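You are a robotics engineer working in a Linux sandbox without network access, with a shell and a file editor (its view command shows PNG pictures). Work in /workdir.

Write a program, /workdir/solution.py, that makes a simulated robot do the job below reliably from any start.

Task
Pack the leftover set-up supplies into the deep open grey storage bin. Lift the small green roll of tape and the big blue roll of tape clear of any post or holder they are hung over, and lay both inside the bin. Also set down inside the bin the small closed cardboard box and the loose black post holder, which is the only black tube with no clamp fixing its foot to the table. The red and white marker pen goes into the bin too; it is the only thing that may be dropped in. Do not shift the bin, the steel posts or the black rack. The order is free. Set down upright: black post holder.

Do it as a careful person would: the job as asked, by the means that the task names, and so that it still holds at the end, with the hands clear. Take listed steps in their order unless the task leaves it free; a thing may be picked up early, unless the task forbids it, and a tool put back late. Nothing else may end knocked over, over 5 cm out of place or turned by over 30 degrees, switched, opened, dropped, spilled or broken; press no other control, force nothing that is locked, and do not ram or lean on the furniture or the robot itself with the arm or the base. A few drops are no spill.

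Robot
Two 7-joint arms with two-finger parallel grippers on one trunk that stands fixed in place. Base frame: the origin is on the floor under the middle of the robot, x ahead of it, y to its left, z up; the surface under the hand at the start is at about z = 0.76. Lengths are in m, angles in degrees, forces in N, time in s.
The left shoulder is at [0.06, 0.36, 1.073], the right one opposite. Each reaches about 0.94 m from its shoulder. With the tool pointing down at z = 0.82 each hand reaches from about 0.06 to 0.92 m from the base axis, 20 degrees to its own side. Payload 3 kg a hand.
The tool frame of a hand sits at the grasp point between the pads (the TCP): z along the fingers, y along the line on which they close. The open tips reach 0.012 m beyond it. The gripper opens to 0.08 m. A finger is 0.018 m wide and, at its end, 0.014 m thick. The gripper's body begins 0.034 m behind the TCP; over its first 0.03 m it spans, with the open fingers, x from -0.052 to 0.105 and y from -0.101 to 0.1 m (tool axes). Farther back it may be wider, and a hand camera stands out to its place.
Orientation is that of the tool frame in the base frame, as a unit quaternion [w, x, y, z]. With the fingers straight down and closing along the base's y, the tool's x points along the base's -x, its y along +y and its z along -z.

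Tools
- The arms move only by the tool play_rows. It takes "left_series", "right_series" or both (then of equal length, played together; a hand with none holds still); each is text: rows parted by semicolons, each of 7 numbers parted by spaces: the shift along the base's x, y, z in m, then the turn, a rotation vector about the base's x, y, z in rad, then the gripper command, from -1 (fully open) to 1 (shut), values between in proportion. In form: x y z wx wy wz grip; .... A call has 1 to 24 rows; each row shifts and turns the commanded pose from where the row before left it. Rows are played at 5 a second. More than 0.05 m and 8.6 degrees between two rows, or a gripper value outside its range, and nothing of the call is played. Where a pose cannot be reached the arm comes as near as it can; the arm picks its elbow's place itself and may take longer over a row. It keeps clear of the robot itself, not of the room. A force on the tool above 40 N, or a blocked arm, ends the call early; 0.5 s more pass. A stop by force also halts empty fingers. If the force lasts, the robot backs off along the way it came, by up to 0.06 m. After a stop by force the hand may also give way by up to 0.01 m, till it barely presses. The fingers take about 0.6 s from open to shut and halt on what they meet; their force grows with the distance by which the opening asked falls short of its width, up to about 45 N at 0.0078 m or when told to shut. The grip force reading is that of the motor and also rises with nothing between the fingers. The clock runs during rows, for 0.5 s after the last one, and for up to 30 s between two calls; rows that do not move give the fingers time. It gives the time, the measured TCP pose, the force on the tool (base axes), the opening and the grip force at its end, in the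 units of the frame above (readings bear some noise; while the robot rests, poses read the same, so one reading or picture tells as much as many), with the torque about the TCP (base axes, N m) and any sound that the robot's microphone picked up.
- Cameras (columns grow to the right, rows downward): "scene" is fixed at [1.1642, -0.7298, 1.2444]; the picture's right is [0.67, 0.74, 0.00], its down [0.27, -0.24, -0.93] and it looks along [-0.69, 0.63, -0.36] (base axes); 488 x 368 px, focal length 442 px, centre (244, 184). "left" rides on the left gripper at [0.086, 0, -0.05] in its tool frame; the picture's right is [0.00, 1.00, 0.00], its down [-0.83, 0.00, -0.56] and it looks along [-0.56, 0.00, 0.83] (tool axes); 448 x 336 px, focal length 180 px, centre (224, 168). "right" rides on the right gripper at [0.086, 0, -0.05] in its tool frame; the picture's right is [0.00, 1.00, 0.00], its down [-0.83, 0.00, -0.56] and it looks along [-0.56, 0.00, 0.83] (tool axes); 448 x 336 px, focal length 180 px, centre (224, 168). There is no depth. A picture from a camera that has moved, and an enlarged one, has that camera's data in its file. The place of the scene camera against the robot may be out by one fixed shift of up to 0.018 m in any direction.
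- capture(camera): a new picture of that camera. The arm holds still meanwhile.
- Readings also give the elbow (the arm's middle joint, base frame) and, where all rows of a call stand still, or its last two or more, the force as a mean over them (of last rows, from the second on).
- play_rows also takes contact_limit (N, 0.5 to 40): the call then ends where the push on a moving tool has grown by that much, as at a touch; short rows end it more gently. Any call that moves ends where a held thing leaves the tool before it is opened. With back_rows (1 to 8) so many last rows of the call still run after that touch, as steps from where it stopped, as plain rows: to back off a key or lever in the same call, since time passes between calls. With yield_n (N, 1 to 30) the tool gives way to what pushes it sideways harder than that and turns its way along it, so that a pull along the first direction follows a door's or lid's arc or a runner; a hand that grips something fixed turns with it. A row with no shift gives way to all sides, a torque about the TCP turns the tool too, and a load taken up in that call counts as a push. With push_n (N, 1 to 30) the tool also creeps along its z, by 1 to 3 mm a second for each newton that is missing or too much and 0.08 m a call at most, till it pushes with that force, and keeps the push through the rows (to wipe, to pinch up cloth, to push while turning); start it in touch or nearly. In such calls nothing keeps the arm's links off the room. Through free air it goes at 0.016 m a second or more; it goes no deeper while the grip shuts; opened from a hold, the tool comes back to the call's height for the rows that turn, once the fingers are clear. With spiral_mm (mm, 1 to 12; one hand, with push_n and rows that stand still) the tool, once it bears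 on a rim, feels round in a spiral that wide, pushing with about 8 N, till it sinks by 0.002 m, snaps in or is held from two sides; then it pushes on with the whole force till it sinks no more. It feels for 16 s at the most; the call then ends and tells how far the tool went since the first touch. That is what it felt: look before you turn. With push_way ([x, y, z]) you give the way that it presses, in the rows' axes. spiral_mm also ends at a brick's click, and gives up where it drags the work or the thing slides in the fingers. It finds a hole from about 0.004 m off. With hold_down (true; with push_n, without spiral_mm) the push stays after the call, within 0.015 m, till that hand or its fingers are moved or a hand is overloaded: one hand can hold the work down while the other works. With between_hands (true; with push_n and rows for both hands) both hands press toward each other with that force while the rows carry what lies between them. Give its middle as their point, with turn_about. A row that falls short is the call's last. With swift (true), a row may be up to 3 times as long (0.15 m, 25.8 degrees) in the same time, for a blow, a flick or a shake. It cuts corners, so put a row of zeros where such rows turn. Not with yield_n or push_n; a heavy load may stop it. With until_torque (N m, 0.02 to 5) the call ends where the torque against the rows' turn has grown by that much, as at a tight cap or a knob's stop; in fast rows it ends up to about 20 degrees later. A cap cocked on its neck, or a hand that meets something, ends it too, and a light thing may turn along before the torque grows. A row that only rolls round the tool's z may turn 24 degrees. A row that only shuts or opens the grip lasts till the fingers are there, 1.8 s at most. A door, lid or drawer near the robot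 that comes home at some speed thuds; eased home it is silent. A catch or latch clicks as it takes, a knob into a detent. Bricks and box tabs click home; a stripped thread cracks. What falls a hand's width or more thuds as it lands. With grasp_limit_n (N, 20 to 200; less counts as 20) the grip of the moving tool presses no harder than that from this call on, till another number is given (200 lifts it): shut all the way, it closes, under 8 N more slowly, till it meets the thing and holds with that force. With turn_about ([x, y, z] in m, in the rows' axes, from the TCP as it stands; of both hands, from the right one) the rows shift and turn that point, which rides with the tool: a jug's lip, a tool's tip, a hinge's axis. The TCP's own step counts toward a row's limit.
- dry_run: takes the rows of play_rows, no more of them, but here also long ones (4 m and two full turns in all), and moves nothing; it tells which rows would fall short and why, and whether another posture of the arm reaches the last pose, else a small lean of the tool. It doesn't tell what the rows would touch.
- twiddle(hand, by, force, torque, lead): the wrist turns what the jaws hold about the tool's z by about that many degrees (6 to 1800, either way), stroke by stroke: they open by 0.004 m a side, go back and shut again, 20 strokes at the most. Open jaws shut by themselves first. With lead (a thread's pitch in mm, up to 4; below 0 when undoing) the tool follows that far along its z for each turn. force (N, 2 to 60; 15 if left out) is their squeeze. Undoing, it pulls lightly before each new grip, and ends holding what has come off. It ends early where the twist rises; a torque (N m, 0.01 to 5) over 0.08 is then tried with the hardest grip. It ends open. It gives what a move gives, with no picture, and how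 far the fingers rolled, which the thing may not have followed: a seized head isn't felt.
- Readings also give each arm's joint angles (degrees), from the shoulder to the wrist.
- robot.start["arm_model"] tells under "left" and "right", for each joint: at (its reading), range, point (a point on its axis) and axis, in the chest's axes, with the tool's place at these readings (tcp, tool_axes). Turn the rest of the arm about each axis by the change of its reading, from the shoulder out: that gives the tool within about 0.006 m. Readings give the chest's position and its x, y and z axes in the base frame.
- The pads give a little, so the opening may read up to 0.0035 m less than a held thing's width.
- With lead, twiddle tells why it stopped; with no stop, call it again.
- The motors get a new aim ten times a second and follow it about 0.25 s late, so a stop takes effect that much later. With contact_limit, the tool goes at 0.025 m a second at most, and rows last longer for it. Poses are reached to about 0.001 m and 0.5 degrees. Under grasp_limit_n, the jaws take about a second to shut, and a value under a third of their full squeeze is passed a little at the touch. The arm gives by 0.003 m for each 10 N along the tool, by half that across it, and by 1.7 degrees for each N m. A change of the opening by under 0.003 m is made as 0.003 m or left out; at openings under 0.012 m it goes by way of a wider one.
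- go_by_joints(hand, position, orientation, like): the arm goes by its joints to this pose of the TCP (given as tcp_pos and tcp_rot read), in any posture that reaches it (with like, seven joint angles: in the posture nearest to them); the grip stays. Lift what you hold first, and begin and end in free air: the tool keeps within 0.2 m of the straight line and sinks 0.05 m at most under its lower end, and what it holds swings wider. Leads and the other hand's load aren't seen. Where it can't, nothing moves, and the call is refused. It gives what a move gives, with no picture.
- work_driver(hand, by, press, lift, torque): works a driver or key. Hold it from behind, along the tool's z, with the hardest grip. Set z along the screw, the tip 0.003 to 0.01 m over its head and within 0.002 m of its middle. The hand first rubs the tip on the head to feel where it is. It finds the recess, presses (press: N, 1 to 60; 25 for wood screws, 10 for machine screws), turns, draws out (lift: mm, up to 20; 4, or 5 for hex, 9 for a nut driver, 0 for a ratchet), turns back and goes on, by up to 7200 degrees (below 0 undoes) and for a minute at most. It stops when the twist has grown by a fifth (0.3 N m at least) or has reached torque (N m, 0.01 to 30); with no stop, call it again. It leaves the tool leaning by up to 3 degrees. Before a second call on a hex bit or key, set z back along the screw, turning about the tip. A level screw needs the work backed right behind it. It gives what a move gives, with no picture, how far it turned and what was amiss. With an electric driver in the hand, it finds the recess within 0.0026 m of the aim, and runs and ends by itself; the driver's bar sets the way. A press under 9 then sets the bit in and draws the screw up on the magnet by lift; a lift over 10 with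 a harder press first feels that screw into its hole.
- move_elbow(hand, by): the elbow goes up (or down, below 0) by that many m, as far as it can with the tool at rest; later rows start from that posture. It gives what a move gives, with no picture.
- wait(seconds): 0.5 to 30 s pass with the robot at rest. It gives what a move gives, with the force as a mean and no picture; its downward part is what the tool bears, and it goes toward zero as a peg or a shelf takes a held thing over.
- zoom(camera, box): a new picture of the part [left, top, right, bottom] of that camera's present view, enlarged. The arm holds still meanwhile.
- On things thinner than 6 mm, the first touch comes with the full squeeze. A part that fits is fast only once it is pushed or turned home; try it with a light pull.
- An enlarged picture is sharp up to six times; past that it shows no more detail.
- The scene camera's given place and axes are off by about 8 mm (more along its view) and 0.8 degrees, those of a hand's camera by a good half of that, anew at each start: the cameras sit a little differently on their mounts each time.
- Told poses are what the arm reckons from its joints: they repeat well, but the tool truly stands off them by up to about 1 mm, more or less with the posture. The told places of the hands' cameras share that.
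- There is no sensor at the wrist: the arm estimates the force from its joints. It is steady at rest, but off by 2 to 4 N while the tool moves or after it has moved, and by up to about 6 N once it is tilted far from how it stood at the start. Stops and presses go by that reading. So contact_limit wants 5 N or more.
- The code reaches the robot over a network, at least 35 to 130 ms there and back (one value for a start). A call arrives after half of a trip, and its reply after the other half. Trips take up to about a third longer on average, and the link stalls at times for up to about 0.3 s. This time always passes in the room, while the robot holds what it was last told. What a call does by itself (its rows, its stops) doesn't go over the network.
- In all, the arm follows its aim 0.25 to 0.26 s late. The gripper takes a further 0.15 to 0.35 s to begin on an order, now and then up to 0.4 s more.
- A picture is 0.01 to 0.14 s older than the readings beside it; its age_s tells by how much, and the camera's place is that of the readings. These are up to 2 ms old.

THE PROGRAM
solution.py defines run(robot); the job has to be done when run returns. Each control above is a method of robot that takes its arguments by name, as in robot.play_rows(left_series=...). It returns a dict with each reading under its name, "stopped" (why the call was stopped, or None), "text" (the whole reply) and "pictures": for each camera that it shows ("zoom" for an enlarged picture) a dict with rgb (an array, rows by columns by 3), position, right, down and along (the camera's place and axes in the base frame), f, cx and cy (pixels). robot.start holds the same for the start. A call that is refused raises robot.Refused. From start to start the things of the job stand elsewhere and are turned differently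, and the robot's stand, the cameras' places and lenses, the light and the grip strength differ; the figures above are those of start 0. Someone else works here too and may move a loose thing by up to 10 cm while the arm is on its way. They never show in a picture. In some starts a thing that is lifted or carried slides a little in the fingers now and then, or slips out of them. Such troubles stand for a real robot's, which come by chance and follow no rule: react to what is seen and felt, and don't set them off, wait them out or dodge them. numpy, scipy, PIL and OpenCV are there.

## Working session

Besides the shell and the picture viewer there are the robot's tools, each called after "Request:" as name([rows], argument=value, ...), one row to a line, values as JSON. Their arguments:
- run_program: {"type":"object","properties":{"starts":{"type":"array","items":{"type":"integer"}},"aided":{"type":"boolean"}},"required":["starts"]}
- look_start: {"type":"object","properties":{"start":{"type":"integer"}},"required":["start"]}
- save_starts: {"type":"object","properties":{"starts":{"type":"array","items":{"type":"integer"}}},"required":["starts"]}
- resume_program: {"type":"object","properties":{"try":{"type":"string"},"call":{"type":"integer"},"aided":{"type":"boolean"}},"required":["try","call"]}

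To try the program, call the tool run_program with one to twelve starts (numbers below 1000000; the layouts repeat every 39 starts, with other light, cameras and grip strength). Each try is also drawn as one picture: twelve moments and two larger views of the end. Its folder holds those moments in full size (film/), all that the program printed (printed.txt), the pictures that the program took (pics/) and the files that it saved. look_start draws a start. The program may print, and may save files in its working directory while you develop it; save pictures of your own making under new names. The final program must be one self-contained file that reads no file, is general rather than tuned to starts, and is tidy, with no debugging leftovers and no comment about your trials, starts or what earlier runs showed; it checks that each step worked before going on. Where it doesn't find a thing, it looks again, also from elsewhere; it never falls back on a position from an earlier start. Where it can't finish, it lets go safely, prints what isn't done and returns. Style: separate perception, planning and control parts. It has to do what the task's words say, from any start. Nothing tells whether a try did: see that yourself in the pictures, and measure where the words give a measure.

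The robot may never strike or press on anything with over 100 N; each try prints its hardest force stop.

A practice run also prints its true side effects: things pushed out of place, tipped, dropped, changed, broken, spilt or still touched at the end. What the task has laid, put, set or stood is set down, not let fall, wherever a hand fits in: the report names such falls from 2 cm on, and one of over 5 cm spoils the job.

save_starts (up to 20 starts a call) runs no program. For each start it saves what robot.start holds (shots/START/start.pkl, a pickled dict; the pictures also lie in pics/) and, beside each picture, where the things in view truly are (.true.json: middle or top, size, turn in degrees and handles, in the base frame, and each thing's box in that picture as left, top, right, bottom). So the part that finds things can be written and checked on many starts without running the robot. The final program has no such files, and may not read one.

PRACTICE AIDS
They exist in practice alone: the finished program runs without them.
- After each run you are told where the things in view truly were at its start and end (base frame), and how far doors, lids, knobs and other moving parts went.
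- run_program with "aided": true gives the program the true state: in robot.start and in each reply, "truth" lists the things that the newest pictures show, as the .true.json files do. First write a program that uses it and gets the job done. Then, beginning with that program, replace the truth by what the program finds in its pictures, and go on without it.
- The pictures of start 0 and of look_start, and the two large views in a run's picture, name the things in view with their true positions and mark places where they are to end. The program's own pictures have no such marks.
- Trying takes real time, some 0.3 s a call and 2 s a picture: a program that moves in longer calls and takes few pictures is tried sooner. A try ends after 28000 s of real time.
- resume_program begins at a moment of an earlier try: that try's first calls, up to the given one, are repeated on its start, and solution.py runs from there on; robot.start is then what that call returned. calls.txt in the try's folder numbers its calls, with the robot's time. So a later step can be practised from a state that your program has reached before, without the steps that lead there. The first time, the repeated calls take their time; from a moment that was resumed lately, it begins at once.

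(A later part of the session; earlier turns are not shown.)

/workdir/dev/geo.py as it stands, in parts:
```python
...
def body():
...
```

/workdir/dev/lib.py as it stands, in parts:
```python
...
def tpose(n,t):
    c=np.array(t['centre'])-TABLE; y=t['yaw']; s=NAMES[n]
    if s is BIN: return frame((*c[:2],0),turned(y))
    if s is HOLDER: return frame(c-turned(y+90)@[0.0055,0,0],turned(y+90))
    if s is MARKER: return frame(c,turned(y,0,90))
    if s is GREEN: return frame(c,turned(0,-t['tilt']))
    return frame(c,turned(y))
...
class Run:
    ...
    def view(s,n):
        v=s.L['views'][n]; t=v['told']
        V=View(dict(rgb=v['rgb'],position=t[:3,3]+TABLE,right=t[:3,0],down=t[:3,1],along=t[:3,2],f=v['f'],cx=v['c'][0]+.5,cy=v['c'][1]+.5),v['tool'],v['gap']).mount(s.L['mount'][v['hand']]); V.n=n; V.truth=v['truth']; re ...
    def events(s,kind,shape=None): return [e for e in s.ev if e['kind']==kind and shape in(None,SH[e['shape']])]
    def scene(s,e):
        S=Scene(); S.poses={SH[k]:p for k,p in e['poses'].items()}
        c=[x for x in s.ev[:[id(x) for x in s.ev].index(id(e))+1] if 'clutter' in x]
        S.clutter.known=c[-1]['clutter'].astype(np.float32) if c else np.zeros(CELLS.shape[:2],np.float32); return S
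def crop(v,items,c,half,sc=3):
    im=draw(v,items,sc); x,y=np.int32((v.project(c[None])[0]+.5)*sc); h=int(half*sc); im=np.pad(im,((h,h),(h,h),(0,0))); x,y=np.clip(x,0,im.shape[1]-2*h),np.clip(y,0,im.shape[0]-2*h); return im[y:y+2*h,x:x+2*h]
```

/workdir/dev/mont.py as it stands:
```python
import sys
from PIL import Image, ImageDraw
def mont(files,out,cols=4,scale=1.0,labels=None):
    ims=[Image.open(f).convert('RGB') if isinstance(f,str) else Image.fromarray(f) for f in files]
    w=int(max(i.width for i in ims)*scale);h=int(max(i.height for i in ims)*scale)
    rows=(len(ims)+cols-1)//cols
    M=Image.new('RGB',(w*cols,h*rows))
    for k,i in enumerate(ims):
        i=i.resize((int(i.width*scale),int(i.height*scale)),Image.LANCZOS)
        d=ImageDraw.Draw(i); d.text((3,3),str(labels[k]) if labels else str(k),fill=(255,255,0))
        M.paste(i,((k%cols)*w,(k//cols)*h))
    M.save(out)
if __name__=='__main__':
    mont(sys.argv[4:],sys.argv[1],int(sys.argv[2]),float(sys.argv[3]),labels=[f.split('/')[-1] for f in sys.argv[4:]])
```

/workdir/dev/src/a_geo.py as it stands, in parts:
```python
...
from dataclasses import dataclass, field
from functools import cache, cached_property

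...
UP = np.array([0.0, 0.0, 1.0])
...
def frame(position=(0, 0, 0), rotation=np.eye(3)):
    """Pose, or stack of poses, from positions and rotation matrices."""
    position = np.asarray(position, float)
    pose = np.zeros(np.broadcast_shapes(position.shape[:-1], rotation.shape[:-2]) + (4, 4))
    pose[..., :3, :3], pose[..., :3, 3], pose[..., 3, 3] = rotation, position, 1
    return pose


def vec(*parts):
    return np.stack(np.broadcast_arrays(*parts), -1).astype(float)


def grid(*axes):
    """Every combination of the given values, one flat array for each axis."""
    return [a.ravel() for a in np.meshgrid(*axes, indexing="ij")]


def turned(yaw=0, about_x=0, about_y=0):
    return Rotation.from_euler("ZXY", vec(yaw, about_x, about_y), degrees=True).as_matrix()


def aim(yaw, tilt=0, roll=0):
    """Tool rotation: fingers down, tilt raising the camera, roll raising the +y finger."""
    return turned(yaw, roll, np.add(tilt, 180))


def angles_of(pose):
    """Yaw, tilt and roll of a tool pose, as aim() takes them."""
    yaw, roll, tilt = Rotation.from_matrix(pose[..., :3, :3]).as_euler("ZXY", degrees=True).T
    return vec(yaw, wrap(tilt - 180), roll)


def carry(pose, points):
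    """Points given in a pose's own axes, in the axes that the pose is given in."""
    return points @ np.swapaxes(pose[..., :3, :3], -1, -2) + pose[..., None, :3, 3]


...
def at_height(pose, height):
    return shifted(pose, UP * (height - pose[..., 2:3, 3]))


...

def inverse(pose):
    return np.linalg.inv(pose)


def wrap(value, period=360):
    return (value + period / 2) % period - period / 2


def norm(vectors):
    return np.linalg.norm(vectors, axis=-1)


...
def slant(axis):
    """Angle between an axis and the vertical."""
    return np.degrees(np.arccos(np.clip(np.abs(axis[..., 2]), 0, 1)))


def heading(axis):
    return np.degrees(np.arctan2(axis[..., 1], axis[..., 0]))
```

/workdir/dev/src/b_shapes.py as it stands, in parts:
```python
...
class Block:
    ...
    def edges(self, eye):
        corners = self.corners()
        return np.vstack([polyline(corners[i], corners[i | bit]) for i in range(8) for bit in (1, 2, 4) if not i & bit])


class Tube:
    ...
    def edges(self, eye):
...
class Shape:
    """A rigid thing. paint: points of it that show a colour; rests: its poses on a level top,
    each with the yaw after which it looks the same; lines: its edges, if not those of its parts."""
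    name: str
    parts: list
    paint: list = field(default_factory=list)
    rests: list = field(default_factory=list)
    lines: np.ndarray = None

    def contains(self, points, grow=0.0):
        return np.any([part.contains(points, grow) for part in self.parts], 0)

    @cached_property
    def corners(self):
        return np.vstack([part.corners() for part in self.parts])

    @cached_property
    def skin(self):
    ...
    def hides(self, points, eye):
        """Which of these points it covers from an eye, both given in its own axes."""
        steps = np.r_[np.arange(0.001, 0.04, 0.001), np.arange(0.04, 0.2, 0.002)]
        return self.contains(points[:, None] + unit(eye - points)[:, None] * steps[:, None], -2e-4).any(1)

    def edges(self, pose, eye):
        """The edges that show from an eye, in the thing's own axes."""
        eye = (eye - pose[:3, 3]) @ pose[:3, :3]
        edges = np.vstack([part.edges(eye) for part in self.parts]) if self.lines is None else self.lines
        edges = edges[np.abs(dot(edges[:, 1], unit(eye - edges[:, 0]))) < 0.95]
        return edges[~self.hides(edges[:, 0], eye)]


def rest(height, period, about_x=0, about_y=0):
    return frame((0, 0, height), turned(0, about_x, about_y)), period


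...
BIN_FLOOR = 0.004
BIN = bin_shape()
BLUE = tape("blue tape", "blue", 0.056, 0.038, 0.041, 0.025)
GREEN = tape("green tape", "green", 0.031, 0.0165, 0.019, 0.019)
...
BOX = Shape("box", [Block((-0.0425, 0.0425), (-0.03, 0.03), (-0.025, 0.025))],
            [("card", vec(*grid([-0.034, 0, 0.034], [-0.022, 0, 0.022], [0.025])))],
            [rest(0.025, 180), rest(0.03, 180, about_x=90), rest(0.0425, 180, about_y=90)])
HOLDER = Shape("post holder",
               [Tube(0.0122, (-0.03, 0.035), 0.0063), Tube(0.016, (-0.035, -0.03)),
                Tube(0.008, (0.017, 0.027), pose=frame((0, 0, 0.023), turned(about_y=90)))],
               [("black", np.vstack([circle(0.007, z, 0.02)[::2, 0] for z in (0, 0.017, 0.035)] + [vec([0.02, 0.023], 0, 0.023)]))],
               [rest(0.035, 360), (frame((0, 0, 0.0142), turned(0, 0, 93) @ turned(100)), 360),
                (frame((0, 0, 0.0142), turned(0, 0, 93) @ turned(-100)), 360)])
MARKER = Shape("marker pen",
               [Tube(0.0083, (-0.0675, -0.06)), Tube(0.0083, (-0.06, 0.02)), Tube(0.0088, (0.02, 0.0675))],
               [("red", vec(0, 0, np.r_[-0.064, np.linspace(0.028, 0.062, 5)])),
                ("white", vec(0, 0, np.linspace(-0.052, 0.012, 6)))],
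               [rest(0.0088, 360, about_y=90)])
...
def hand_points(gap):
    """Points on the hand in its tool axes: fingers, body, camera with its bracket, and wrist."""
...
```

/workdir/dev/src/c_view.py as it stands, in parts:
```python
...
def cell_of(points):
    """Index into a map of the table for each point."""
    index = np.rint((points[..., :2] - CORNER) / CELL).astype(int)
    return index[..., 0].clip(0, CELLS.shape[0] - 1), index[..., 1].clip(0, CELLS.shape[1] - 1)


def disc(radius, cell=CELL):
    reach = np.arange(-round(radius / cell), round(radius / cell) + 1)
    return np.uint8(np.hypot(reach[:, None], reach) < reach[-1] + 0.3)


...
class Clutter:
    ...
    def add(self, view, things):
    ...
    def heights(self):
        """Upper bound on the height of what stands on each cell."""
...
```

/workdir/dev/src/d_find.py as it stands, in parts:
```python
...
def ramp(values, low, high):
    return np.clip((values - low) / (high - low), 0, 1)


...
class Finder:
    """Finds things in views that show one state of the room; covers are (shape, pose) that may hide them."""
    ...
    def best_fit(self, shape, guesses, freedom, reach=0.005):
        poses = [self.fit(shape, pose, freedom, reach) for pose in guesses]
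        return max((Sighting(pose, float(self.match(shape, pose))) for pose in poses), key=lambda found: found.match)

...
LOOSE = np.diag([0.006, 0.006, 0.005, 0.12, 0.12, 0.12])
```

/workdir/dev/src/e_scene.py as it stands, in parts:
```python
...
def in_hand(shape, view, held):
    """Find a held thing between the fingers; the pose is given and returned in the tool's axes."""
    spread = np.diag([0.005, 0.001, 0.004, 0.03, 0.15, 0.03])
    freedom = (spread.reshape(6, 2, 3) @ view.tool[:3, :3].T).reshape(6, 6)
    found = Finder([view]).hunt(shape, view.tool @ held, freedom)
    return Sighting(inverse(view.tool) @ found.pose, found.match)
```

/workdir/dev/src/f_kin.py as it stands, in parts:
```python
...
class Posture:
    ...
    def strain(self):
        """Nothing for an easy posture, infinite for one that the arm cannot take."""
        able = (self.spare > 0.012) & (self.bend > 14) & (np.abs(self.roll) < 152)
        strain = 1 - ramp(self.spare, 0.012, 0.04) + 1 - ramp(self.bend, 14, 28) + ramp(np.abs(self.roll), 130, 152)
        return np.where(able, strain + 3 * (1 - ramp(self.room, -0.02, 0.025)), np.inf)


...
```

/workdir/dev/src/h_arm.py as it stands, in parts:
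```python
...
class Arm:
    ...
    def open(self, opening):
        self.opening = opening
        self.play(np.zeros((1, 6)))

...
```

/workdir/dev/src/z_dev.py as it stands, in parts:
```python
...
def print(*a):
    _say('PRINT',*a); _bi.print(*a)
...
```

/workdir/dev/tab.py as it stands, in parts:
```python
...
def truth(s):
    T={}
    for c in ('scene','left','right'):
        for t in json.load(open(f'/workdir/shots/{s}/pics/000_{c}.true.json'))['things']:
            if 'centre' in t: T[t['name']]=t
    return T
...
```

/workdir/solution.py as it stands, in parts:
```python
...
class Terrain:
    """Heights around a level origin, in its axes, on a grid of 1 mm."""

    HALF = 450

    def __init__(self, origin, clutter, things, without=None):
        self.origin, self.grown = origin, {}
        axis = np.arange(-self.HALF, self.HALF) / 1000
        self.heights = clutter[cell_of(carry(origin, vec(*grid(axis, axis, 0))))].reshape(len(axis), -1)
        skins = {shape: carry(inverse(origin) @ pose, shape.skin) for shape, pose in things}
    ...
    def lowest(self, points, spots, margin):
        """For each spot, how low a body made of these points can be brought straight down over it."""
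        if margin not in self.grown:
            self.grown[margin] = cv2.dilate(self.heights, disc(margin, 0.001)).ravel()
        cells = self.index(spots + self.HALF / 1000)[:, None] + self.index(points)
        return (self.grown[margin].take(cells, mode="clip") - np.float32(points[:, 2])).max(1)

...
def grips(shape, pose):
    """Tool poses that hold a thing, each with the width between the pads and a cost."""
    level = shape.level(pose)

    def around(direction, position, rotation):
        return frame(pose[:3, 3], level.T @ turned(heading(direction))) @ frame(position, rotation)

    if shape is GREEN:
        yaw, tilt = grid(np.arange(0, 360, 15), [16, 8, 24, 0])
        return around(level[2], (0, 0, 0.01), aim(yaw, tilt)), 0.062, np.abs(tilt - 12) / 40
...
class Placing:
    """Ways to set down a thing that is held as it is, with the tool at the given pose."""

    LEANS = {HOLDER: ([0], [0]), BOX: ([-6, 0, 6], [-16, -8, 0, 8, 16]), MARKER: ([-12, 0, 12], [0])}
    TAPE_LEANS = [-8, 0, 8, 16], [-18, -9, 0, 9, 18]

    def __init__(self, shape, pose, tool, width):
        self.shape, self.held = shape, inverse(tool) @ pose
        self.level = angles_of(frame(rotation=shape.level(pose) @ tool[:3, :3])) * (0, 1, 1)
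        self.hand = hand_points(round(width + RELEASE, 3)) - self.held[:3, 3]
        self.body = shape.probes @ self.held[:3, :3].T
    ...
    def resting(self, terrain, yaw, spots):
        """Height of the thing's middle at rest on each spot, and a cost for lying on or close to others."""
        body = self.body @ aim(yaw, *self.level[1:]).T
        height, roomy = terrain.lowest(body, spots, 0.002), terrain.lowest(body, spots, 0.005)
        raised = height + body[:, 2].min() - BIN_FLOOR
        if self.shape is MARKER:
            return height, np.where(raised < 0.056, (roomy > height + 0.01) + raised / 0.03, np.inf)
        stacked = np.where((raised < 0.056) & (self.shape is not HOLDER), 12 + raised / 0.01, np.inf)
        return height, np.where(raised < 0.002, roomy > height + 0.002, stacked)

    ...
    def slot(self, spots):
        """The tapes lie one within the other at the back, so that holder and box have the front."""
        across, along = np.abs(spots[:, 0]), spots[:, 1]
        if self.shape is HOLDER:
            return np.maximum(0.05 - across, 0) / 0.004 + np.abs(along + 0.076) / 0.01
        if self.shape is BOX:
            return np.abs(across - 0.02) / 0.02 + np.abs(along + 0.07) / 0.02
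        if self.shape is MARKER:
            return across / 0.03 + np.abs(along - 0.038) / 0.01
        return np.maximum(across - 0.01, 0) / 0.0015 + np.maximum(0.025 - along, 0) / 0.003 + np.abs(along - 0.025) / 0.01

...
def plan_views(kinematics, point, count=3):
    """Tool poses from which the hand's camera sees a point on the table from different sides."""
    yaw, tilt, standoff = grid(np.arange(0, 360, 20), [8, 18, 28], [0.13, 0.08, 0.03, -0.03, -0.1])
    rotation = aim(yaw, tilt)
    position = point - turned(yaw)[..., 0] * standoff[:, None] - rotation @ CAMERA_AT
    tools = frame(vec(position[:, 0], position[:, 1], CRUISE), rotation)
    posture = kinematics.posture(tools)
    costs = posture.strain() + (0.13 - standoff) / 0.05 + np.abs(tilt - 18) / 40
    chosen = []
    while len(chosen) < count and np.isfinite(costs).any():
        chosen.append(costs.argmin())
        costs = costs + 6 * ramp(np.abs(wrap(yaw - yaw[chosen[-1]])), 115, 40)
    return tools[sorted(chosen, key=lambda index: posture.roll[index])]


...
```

View /workdir/dev/v/a.png

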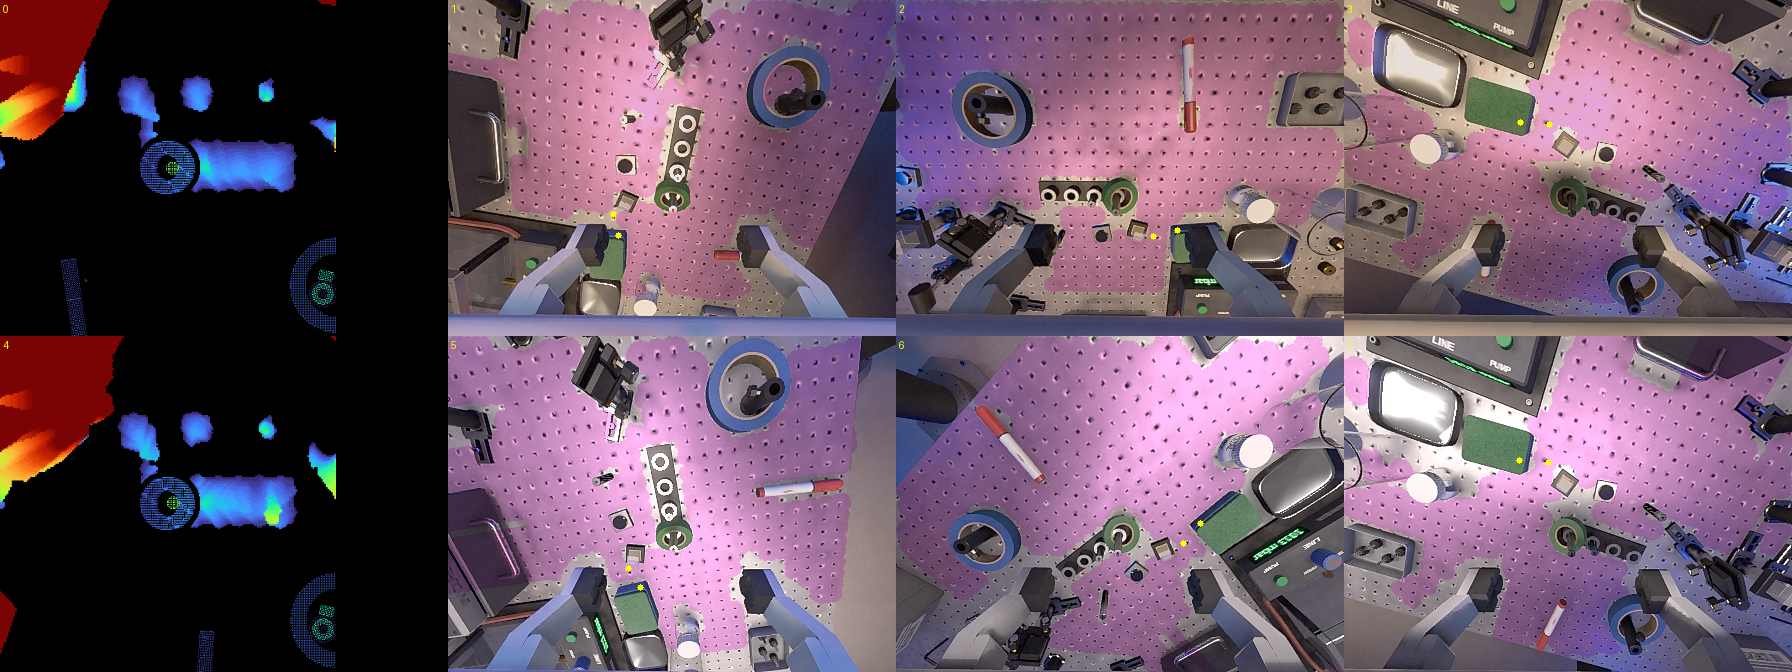

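```bash
cd /workdir/dev && cat > r4.py <<'E'
from lib import *
ims=[]
for d in ('014_start10','014_start16'):
    R=Run(d)
    for e in R.events('in_hand',BOX)[:1]+R.events('confirm',BOX)[-1:]:
        v=R.view(e['views'][0]); t=v.truth['box']; print(t); p=tpose('short screw box',t)
        h=130 if e['kind']=='in_hand' else 65
        ims.append(cv2.resize(crop(v,[],p[:3,3],h,4),(440,440),interpolation=cv2.INTER_AREA))
        ims.append(cv2.resize(crop(v,[(BOX,p)],p[:3,3],h,2 if h>100 else 4),(440,440),interpolation=cv2.INTER_AREA))
mont(ims,'v/a.png',4,1.0)
E
python r4.py
```

```text
{'name': 'short screw box', 'centre': [0.547, -0.338, 0.972], 'size': [0.085, 0.06, 0.05], 'yaw': -69.0, 'tilt': 0, 'foot_top_z': [0.947, 0.997]}
{'name': 'short screw box', 'centre': [0.548, -0.338, 0.785], 'size': [0.085, 0.06, 0.05], 'yaw': -69.0, 'tilt': 0, 'foot_top_z': [0.76, 0.81]}
{'name': 'short screw box', 'centre': [0.524, -0.209, 0.971], 'size': [0.085, 0.06, 0.05], 'yaw': -87.0, 'tilt': 0, 'foot_top_z': [0.946, 0.996]}
{'name': 'short screw box', 'centre': [0.524, -0.208, 0.785], 'size': [0.085, 0.06, 0.05], 'yaw': -87.0, 'tilt': 0, 'foot_top_z': [0.76, 0.81]}
```

View /workdir/dev/v/a.png

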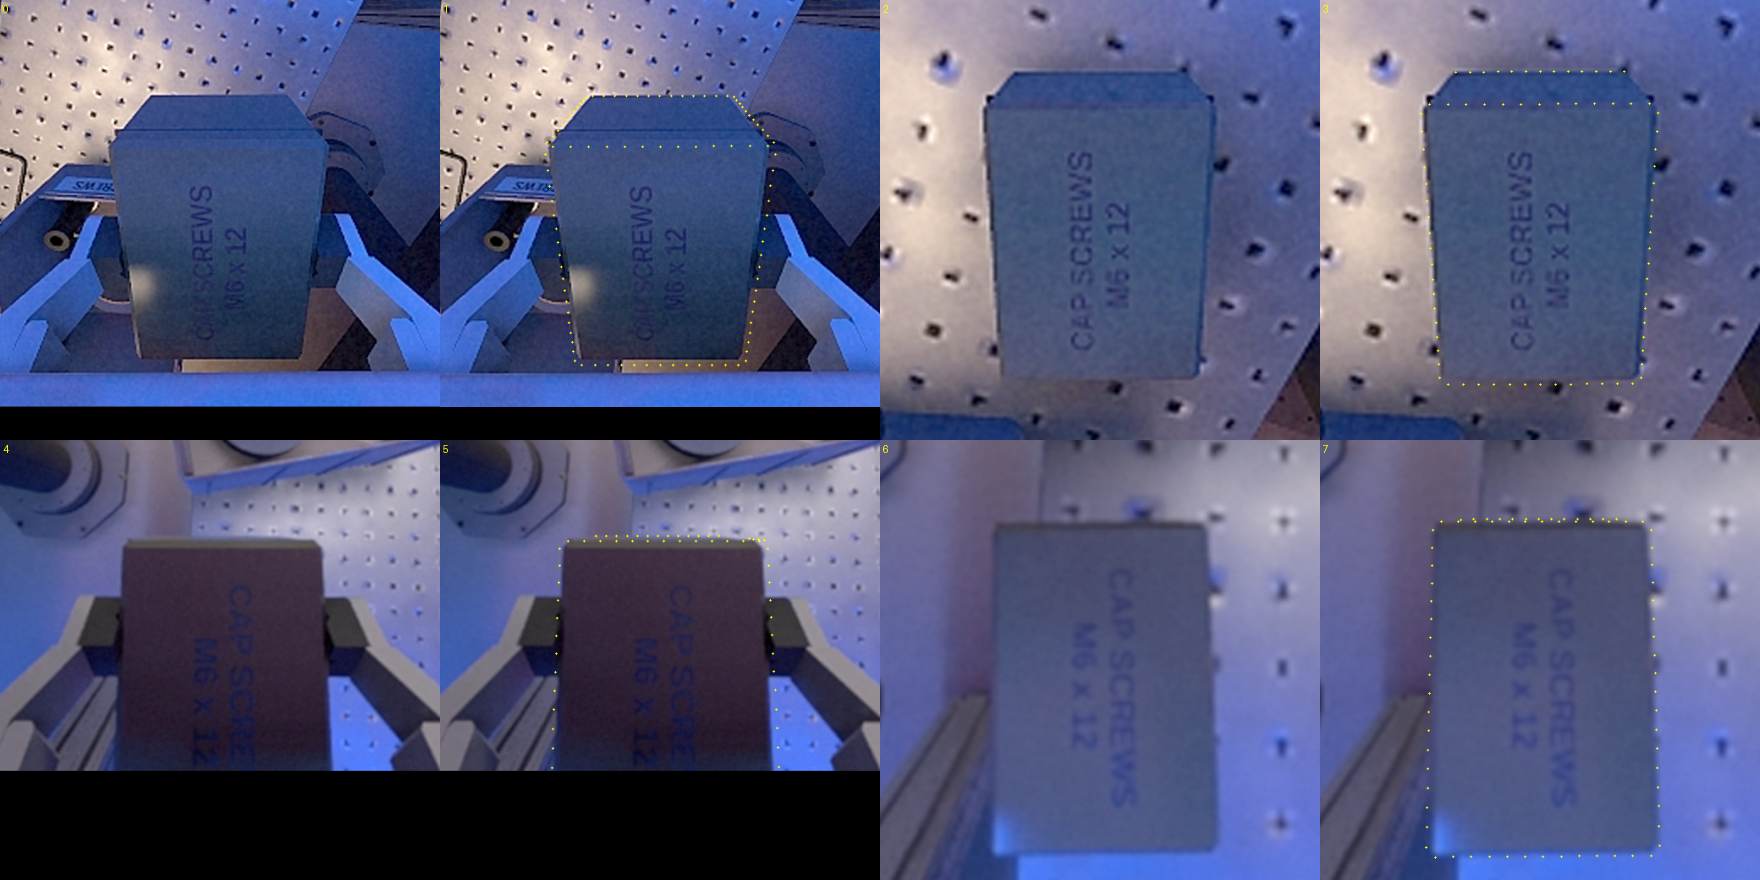

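```bash
cd /workdir/dev && cat > r5.py <<'E'
from lib import *
Rs=[Run(d) for d in ('014_start10','014_start16')]
data=[(R.view(e['views'][0]),e) for R in Rs for e in R.events('in_hand',BOX)]
conf=[([R.view(n) for n in e['views']],e) for R in Rs for e in R.events('confirm',BOX) if e['match']>0.7]
for hx,hy,hz in ((0.0425,0.03,0.025),(0.0415,0.029,0.025),(0.0415,0.029,0.0245),(0.041,0.0285,0.025),(0.041,0.0285,0.0245),(0.0412,0.0287,0.0245)):
    S=Shape('b',[Block((-hx,hx),(-hy,hy),(-hz,hz))],BOX.paint,BOX.rests)
    out=[]
    for v,e in data:
        f=in_hand(S,v,e['held']); tp=tpose('short screw box',v.truth['box']); out.append([*((v.tool@f.pose-tp)[:3,3]*1000),f.match])
    o2=[]
    for vs,e in conf:
        f=Finder(vs).best_fit(S,[e['found']],LOOSE); o2.append([*((f.pose-e['found'])[:3,3]*1000),f.match])
    out=np.array(out); o2=np.array(o2); print(hx,hy,hz,'z',out[:,2].round(1),'xy %.1f'%norm(out[:,:2]).mean(),'m %.2f'%out[:,3].mean(),'| z',o2[:,2].round(1),'m %.2f'%o2[:,3].mean())
E
python r5.py
```

```text
0.0425 0.03 0.025 z [-6.3 -4.6 -5.  -6.1 -5.7 -4.7 -1.3 -2.1] xy 2.8 m 0.97 | z [-0.8 -2.5 -2.1 -2.  -2.2] m 1.13
0.0415 0.029 0.025 z [-3.6 -2.1 -2.1 -2.2 -2.8 -2.1  0.1  2.8] xy 2.2 m 0.96 | z [-0.7 -0.4  0.1 -1.7  1.8] m 1.13
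0.0415 0.029 0.0245 z [-3.4 -2.2 -3.8 -2.   0.2 -1.6 -1.5  3.3] xy 2.2 m 0.95 | z [-0.5  0.6  0.6 -1.2  2.3] m 1.13
0.041 0.0285 0.025 z [-2.2 -2.8 -0.3 -1.3  0.6 -0.5  0.3  4.1] xy 2.6 m 0.96 | z [-0.9  1.1  1.9 -0.9  3.4] m 1.13
0.041 0.0285 0.0245 z [ 0.7 -2.3  0.1 -0.8  0.9  0.   0.7  4.4] xy 2.7 m 0.96 | z [-0.7  1.9  2.4 -0.5  3.8] m 1.14
0.0412 0.0287 0.0245 z [-2.4 -1.9 -0.2 -1.5  0.6 -0.8  0.2  4. ] xy 2.7 m 0.96 | z [-0.5  1.1  1.7 -1.1  3.1] m 1.13
```

```bash
cd /workdir/dev && cp -r src src_v1 && python - <<'E'
import re
def sub(f,a,b,n=1):
    s=open(f).read(); assert s.count(a)>=1,(f,a); open(f,'w').write(s.replace(a,b) if n==0 else s.replace(a,b,n))
sub('src/a_geo.py','''def inverse(pose):''','''def twist_to(goal, pose):
    """The six numbers by which a pose has to be nudged to come to a goal."""
    return np.r_[goal[:3, 3] - pose[:3, 3], Rotation.from_matrix(goal[:3, :3] @ pose[:3, :3].T).as_rotvec()]


def inverse(pose):''')
sub('src/b_shapes.py','''            [rest(0.025, 180), rest(0.03, 180, about_x=90), rest(0.0425, 180, about_y=90)])''',
'''            [rest(0.025, 180), rest(0.03, 180, about_x=90), rest(0.0425, 180, about_y=90)], bevel=0.0012)''')
sub('src/b_shapes.py','''    each with the yaw after which it looks the same; lines: its edges, if not those of its parts."""''',
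'''    each with the yaw after which it looks the same; lines: its edges, if not those of its parts;
    bevel: how far inside its sides its edges show."""''')
sub('src/b_shapes.py','''    lines: np.ndarray = None
''','''    lines: np.ndarray = None
    bevel: float = 0.0
''')
sub('src/b_shapes.py','''        return edges[~self.hides(edges[:, 0], eye)]
''','''        edges = edges[~self.hides(edges[:, 0], eye)]
        edges[:, 0, :2] *= 1 - self.bevel / self.corners[:, :2].max(0)
        return edges
''')
E
cat > src/g_plan.py <<'E'


# ======================================================================================
# Planning: room on the table, grips and places
# ======================================================================================

OPEN = 0.08
RELEASE = 0.009
CRUISE = 0.23
CAMERA_AT = np.array([0.086, 0, -0.05])
UNPROVEN_COST = 8
STACKING_COST = 12
REGRIP_COST = 25


class Terrain:
    """Heights around a level origin, in its axes, on a grid of 1 mm."""

    HALF = 450

    def __init__(self, origin, things, clutter=None, without=None):
        self.origin, self.grown = origin, {}
        axis = np.arange(-self.HALF, self.HALF) / 1000
        self.heights = np.zeros((len(axis), len(axis)), np.float32)
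        if clutter is not None:
            self.heights.flat = clutter.heights()[cell_of(carry(origin, vec(*grid(axis, axis, 0))))]
        skins = {shape: carry(inverse(origin) @ pose, shape.skin) for shape, pose in things}
        for skin in skins.values():
            footprint = cv2.convexHull(np.int32(np.rint(skin[:, 1::-1] * 1000) + self.HALF))
            cv2.fillConvexPoly(self.heights, footprint, 0)
            cv2.polylines(self.heights, [footprint], True, 0, 12)
        skins.pop(without, None)
        for skin in skins.values():
            skin = skin[np.abs(skin[:, :2]).max(1) < axis[-1]]
            np.maximum.at(self.heights.ravel(), self.index(skin + self.HALF / 1000), np.float32(skin[:, 2]))
        self.heights[self.heights > BIN_FLOOR + 0.001] += 0.0015

    def index(self, points):
        return np.rint(points[..., :2] * 1000).astype(np.int32) @ np.int32([2 * self.HALF, 1])

    def depths(self, points, spots, margin):
        """How far under the surface each of a body's points lies, with the body over each spot."""
        if margin not in self.grown:
            self.grown[margin] = cv2.dilate(self.heights, disc(margin, 0.001)).ravel()
        cells = self.index(spots + self.HALF / 1000)[:, None] + self.index(points)
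        return self.grown[margin].take(cells, mode="clip") - np.float32(points[:, 2])

    def lowest(self, points, spots, margin):
        """For each spot, how low a body made of these points can be brought straight down over it."""
        return self.depths(points, spots, margin).max(1)

    def blocks(self, tool, gap, margin):
        """The share of the hand that cannot come straight down with it to this pose."""
        points = carry(inverse(self.origin) @ tool, hand_points(round(gap, 3)))
        return np.mean(self.depths(points, np.zeros((1, 2)), margin) > -0.0005)

    def room(self, spots):
        """Distance from each spot to the nearest thing."""
        return ndimage.distance_transform_edt(self.heights == 0).take(self.index(spots + self.HALF / 1000)) / 1000


def opening_for(width):
    return min(width + 0.02, OPEN)


def grips(shape, pose):
    """Tool poses that hold a thing, each with the width between the pads and a cost."""
    level = shape.level(pose)

    def around(direction, position, rotation):
        return frame(pose[:3, 3], level.T @ turned(heading(direction))) @ frame(position, rotation)

    if shape is GREEN:
        yaw, tilt = grid(np.arange(0, 360, 15), [16, 8, 24, 0])
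        return around(level[2], (0, 0, 0.01), aim(yaw, tilt)), 0.062, np.abs(tilt - 12) / 40
    if shape is BLUE:
        yaw, side, tilt = grid(np.arange(0, 360, 15), [-1, 1], [14, 22, 4])
        position = turned(yaw)[..., 1] * 0.047 * side[:, None] + 0.012 * UP
        return around(level[2], position, aim(yaw, tilt)), 0.018, np.abs(tilt - 14) / 40
    if shape is MARKER:
        yaw, along, tilt, roll = grid([0, 180], [0, -0.015, 0.015, -0.03, 0.03], [0, 12, 25, 35], [0, -10, 10])
        position = vec(along, 0, 0.005 + tilt / 1e4 * (tilt < 30) + np.abs(roll) / 3300)
        cost = np.abs(along) / 0.02 + tilt / 20 + np.abs(roll) / 6
        return around(pose[:3, 2], position, aim(yaw, tilt, roll)), 0.0166, cost
    if shape is BOX:
        corners = BOX.corners @ (level @ pose[:3, :3]).T
        edge = max((corners[4] - corners[0], corners[2] - corners[0]), key=lambda e: norm(e[:2]))
        half = (corners @ turned(heading(edge))).max(0)
        yaw, along, tilt = grid([0, 90, 180, 270], [0, -0.012, 0.012, -0.024, 0.024], [14, 4, 22, 32, 42])
        width = 2 * np.where(yaw % 180, half[0], half[1])
        position = turned(yaw)[..., 0] * along[:, None] + (half[2] - 0.006) * UP
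        cost = np.where(width < 0.07, np.abs(along) / 0.03 + np.abs(tilt - 14) / 20, np.inf)
        return around(edge, position, aim(yaw, tilt)), width, cost
    if slant(pose[:3, 2]) > 45:
        along, tilt = grid([0, -0.006], [48, 42, 54])
        position = pose[:3, 3] + along[:, None] * pose[:3, 2] + 0.005 * UP
        return frame(position, aim(heading(pose[:3, 2]), tilt)), 0.0244, np.abs(tilt - 48) / 20
    yaw, tilt = grid([0, 180, 90, 270, -15, 15, 165, 195], [12, 5, 20])
    over_knob = yaw % 180 == 90
    cost = np.abs(wrap(yaw, 90)) / 30 + np.abs(tilt - 12) / 30
    return pose @ frame(vec(0.007 * over_knob, 0, 0.026), aim(yaw, tilt)), np.where(over_knob, 0.039, 0.0244), cost


@dataclass
class Pick:
    cost: float = np.inf
    hand: str = None
    tool: np.ndarray = None
    width: float = 0.0


@dataclass
class Place:
    """Where the tool lets go, and where the thing comes to rest."""
    cost: float = np.inf
    tool: np.ndarray = None
    rest: np.ndarray = None


def cheapest(*options):
    return min(options, key=lambda option: option.cost)


class Placing:
    """Ways to set down a thing that is held as it is, with the tool at the given pose.
    hardship gives a cost for tool poses."""

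    LEANS = {HOLDER: ([0], [0]), BOX: ([-6, 0, 6], [-16, -8, 0, 8, 16]), MARKER: ([-12, 0, 12], [0]),
             BLUE: ([-8, 0, 8, 16], [-18, -9, 0, 9, 18]), GREEN: ([-8, 0, 8, 16], [-27, -18, -9, 0, 9, 18, 27])}

    def __init__(self, shape, pose, tool, width, terrain, hardship):
        self.shape, self.held, self.terrain, self.hardship = shape, inverse(tool) @ pose, terrain, hardship
        self.level = angles_of(frame(rotation=shape.level(pose) @ tool[:3, :3])) * (0, 1, 1)
        self.hand = hand_points(round(width + RELEASE, 3)) - self.held[:3, 3]
        self.body = shape.probes @ self.held[:3, :3].T

    def in_bin(self):
        """The hand fits into the bin only lengthwise; the pen is let go across it."""
        yaws = np.add.outer([0, 180], [-9, 0, 9]).ravel() + 90 * (self.shape is MARKER)
        spots = vec(*grid(np.arange(-0.056, 0.057, 0.004), np.arange(-0.096, 0.097, 0.004)))
        place = self.best(yaws, self.LEANS[self.shape], spots, self.slot)
        for step in (1.0, 0.5) if place.tool is not None else ():
            tool = inverse(self.terrain.origin) @ place.tool
            yaw, tilt, roll = angles_of(tool) - self.level
            leans = [np.unique(np.clip(angle + step * np.array([-4, 0, 4]), min(span), max(span)).round(1))
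                     for angle, span in zip((tilt, roll), self.LEANS[self.shape])]
            spots = (tool @ self.held)[:2, 3].round(3) + 0.002 * step * vec(*grid(range(-3, 4), range(-3, 4)))
            place = cheapest(place, self.best(yaw + step * np.array([-4, 0, 4]), leans, spots, self.slot))
        return place

    def slot(self, spots, body):
        """The tapes lie one within the other at the back, so that holder and box have the front."""
        across, along = np.abs(spots[:, 0]), spots[:, 1]
        if self.shape is HOLDER:
            beside = np.where(spots[:, 0] > 0, across + body[:, 0].min(), across - body[:, 0].max())
            return np.maximum(0.033 - beside, 0) / 0.004 + np.abs(along + 0.07) / 0.01
        if self.shape is BOX:
            return np.abs(across - 0.02) / 0.02 + np.abs(along + 0.06) / 0.03
        if self.shape is MARKER:
            return across / 0.03 + np.abs(along - 0.042) / 0.01
        return np.maximum(across - 0.009, 0) / 0.0015 + np.maximum(0.033 - along, 0) / 0.003

    def on_table(self, edge):
        """A roomy place on the table, not far from the bin."""
        spots = vec(*grid(*[np.arange(-0.3, 0.31, 0.02)] * 2))
        room = self.terrain.room(spots)
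        free = (room > 0.03) & (carry(self.terrain.origin, vec(*spots.T, 0))[:, 0] > edge + 0.05)
        costs = 6 * ramp(room, 0.12, 0.03) + norm(spots) / 0.2
        return self.best(np.arange(0, 360, 30), ([0], [0]), spots[free], lambda *_: costs[free])

    def best(self, yaws, leans, spots, wish):
        """The best place with one of these yaws and leans of the hand, on one of these spots."""
        options = [option for yaw in yaws for option in self.options(yaw, leans, spots, wish)]
        tools, rests, costs = map(np.concatenate, zip(*options))
        possible = np.isfinite(costs)
        if not possible.any():
            return Place()
        tools, rests = self.terrain.origin @ tools[possible], self.terrain.origin @ rests[possible]
        costs = costs[possible] + self.hardship(tools)
        return cheapest(Place(), Place(costs.min(), tools[costs.argmin()], rests[costs.argmin()]))

    def options(self, yaw, leans, spots, wish):
        """Tool poses, resting poses and costs on the best spots, for each lean."""
        flat, lowest = aim(yaw, *self.level[1:]), self.terrain.lowest
        height, cost = self.resting(self.body @ flat.T, spots)
        cost = cost + wish(spots, self.body @ flat.T)
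        best = np.argsort(cost)[:min(120, np.isfinite(cost).sum())]
        spots, height, cost = spots[best], height[best], cost[best]
        for tilt, roll in zip(*grid(*leans)):
            rotation = aim(*self.level + (yaw, tilt, roll))
            hand = self.hand @ rotation.T
            hand = hand[hand[:, 2] < 0.14]
            touch = lowest(self.body @ rotation.T, spots, 0.002)
            stop = np.maximum(lowest(hand, spots, 0.002) + 0.001, touch)
            tight = ramp(lowest(hand, spots, 0.004) - stop, 0, 0.02)
            yield (frame(vec(*spots.T, stop) - rotation @ self.held[:3, 3], rotation),
                   frame(vec(*spots.T, height), flat @ self.held[:3, :3]),
                   cost + self.fall_cost(stop - height, stop - touch) + tight + (abs(tilt) + abs(roll)) / 40)

    def resting(self, body, spots):
        """Height of the thing's middle at rest on each spot, and a cost for lying on or close to others."""
        height, roomy = self.terrain.lowest(body, spots, 0.002), self.terrain.lowest(body, spots, 0.005)
        raised = height + body[:, 2].min() - BIN_FLOOR
        if self.shape is MARKER:
            return height, np.where(raised < 0.056, (roomy > height + 0.01) + raised / 0.03, np.inf)
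        stacked = np.where((raised < 0.056) & (self.shape is not HOLDER), STACKING_COST + raised / 0.01, np.inf)
        return height, np.where(raised < 0.002, 1.5 * (roomy > height + 0.002), stacked)

    def fall_cost(self, sinking, drop):
        """sinking: how far the thing's middle comes down once let go; drop: how far before it touches."""
        if self.shape is MARKER:
            return sinking / 0.03
        if self.shape is HOLDER:
            return np.where(drop < 0.002, 0, np.inf)
        cost = (np.maximum(sinking, 0) + drop) / 0.01 + np.maximum(sinking - 0.02, 0) / 0.004
        return np.where(sinking < 0.04, cost, np.inf)


class Planner:
    def __init__(self, scene, arms):
        self.scene, self.arms, self.failures = scene, arms, []

    def hardship(self, hand, tools):
        """Strain of the arm at these poses and above them, and a cost for repeating what has failed."""
        posture = self.arms[hand].posture
        cost = np.maximum(posture(tools).strain(), posture(at_height(tools, CRUISE)).strain())
        return cost + sum(4 * (np.abs((tools - failed) * (1, 1, 1, 40)).max((-1, -2)) < 0.15) for failed in self.failures)

    def placing(self, hand, shape, pose, tool, width):
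        terrain = Terrain(self.scene.poses[BIN], self.scene.things(), self.scene.clutter, shape)
        return Placing(shape, pose, tool, width, terrain, partial(self.hardship, hand))

    def picks(self, shape, pose):
        """All grips that the hands can take. The clutter's heights are only an upper bound, so
        a grip that reaches a little way into them is dear, but not ruled out."""
        origin, things = frame(pose[:3, 3] * (1, 1, 0)), {**self.scene.poses, shape: pose}.items()
        known, others = Terrain(origin, things), Terrain(origin, things, self.scene.clutter, shape)
        tools, widths, costs = grips(shape, pose)
        widths = np.broadcast_to(widths, costs.shape)
        costs = {hand: costs + np.abs(angles_of(tools)[:, 2]) / 10 + self.hardship(hand, tools) for hand in self.arms}
        for index in np.flatnonzero(np.isfinite(np.minimum(*costs.values()))):
            tool, gap = tools[index], opening_for(widths[index])
            blocked = np.array([others.blocks(tool, gap, margin) for margin in (0.004, 0.007, 0.012, 0.02)])
            if blocked[0] < 0.15 and not known.blocks(tool, gap, 0.002):
                tight = UNPROVEN_COST * (blocked[0] > 0) + 30 * blocked[0] + 0.6 * np.count_nonzero(blocked)
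                yield from (Pick(costs[hand][index] + tight, hand, tool, widths[index]) for hand in self.arms)

    def pick(self, shape):
        """The hand and grip with which a thing is best picked up and then set down in the bin."""
        pose, best, tried = self.scene.poses[shape], Pick(), {}
        for pick in sorted(self.picks(shape, pose), key=lambda option: option.cost):
            if pick.cost + 1 >= best.cost:
                break
            held = inverse(pick.tool) @ pose
            key = pick.hand, *np.rint(held[:3, 3] / 0.002), *np.rint(np.abs(held[:3, 2]) * 20)
            if key not in tried:
                tried[key] = self.placing(pick.hand, shape, pose, pick.tool, pick.width).in_bin().cost
            pick.cost += min(tried[key], REGRIP_COST)
            best = cheapest(best, pick)
        return best

    def views(self, hand, point, count):
        """Tool poses from which the hand's camera sees a point on the table from different sides."""
        yaw, tilt, standoff = grid(np.arange(0, 360, 20), [8, 18, 28], [0.13, 0.08, 0.03, -0.03, -0.1])
        rotation = aim(yaw, tilt)
        position = point - turned(yaw)[..., 0] * standoff[:, None] - rotation @ CAMERA_AT
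        tools = frame(vec(position[:, 0], position[:, 1], CRUISE), rotation)
        posture = self.arms[hand].posture(tools)
        costs = posture.strain() + (0.13 - standoff) / 0.05 + np.abs(tilt - 18) / 40
        chosen = []
        while len(chosen) < count and np.isfinite(costs).any():
            chosen.append(costs.argmin())
            costs = costs + 6 * ramp(np.abs(wrap(yaw - yaw[chosen[-1]])), 115, 40)
        return tools[sorted(chosen, key=lambda index: posture.roll[index])]
E
sed -i 's/from functools import cache, cached_property/from functools import cache, cached_property, partial/' src/a_geo.py
cat tab.py | head -20; cat l1.py
```

```text
import json,pickle,glob,numpy as np
names=["parts bin","masking tape","tall post holder","insulating tape","long optical post","short optical post","post rack","marker pen","short screw box","hex key","cured mirror"]
def truth(s):
    T={}
    for c in ('scene','left','right'):
        for t in json.load(open(f'/workdir/shots/{s}/pics/000_{c}.true.json'))['things']:
            if 'centre' in t: T[t['name']]=t
    return T
if __name__=='__main__':
  allT={s:truth(s) for s in range(39)}
  alln=set(n for T in allT.values() for n in T)
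  print(alln)
  for n in names[:9]:
    print(n)
    for s in range(39):
        t=allT[s].get(n)
        if t: print('  ',s,t['centre'],t.get('size'),t.get('yaw'),t.get('tilt'),t.get('foot_top_z'))
from lib import *
from tab import truth
for s in range(39):
    T=truth(s); st=pickle.load(open(f'/workdir/shots/{s}/start.pkl','rb'))
    b=T['masking tape']['centre']; o='%2d blue %.2f %.3f'%(s,b[0],b[1])
    B=tpose('parts bin',T['parts bin']); o+=' bin %.2f %.2f %4d dL %.2f'%(*B[:2,3],T['parts bin']['yaw'],norm(B[:2,3]-(0.06,0.36)))
    if 'short screw box' in T:
        X=tpose('short screw box',T['short screw box']); c=carry(inverse(B)@X,BOX.skin)
        d=norm(np.maximum(abs(c[:,:2])-(0.075,0.1175),0)).min()
        o+=' box rel %.2f %.2f %4d gap %.3f'%(X[0,3]-b[0],X[1,3]-b[1],T['short screw box']['yaw'],d)
    c=carry(inverse(B),np.array([b])); o+=' blue-bin %.3f'%(norm(np.maximum(abs(c[:,:2])-(0.075,0.1175),0)).min()-0.056)
    if 'marker pen' in T: m=T['marker pen']; o+=' mk %.2f %.2f %4d'%(m['centre'][0]-b[0],m['centre'][1]-b[1],m['yaw'])
    print(o,'R',np.round(st['right_tcp_pos'],2),'L',np.round(st['left_tcp_pos'],2))
```

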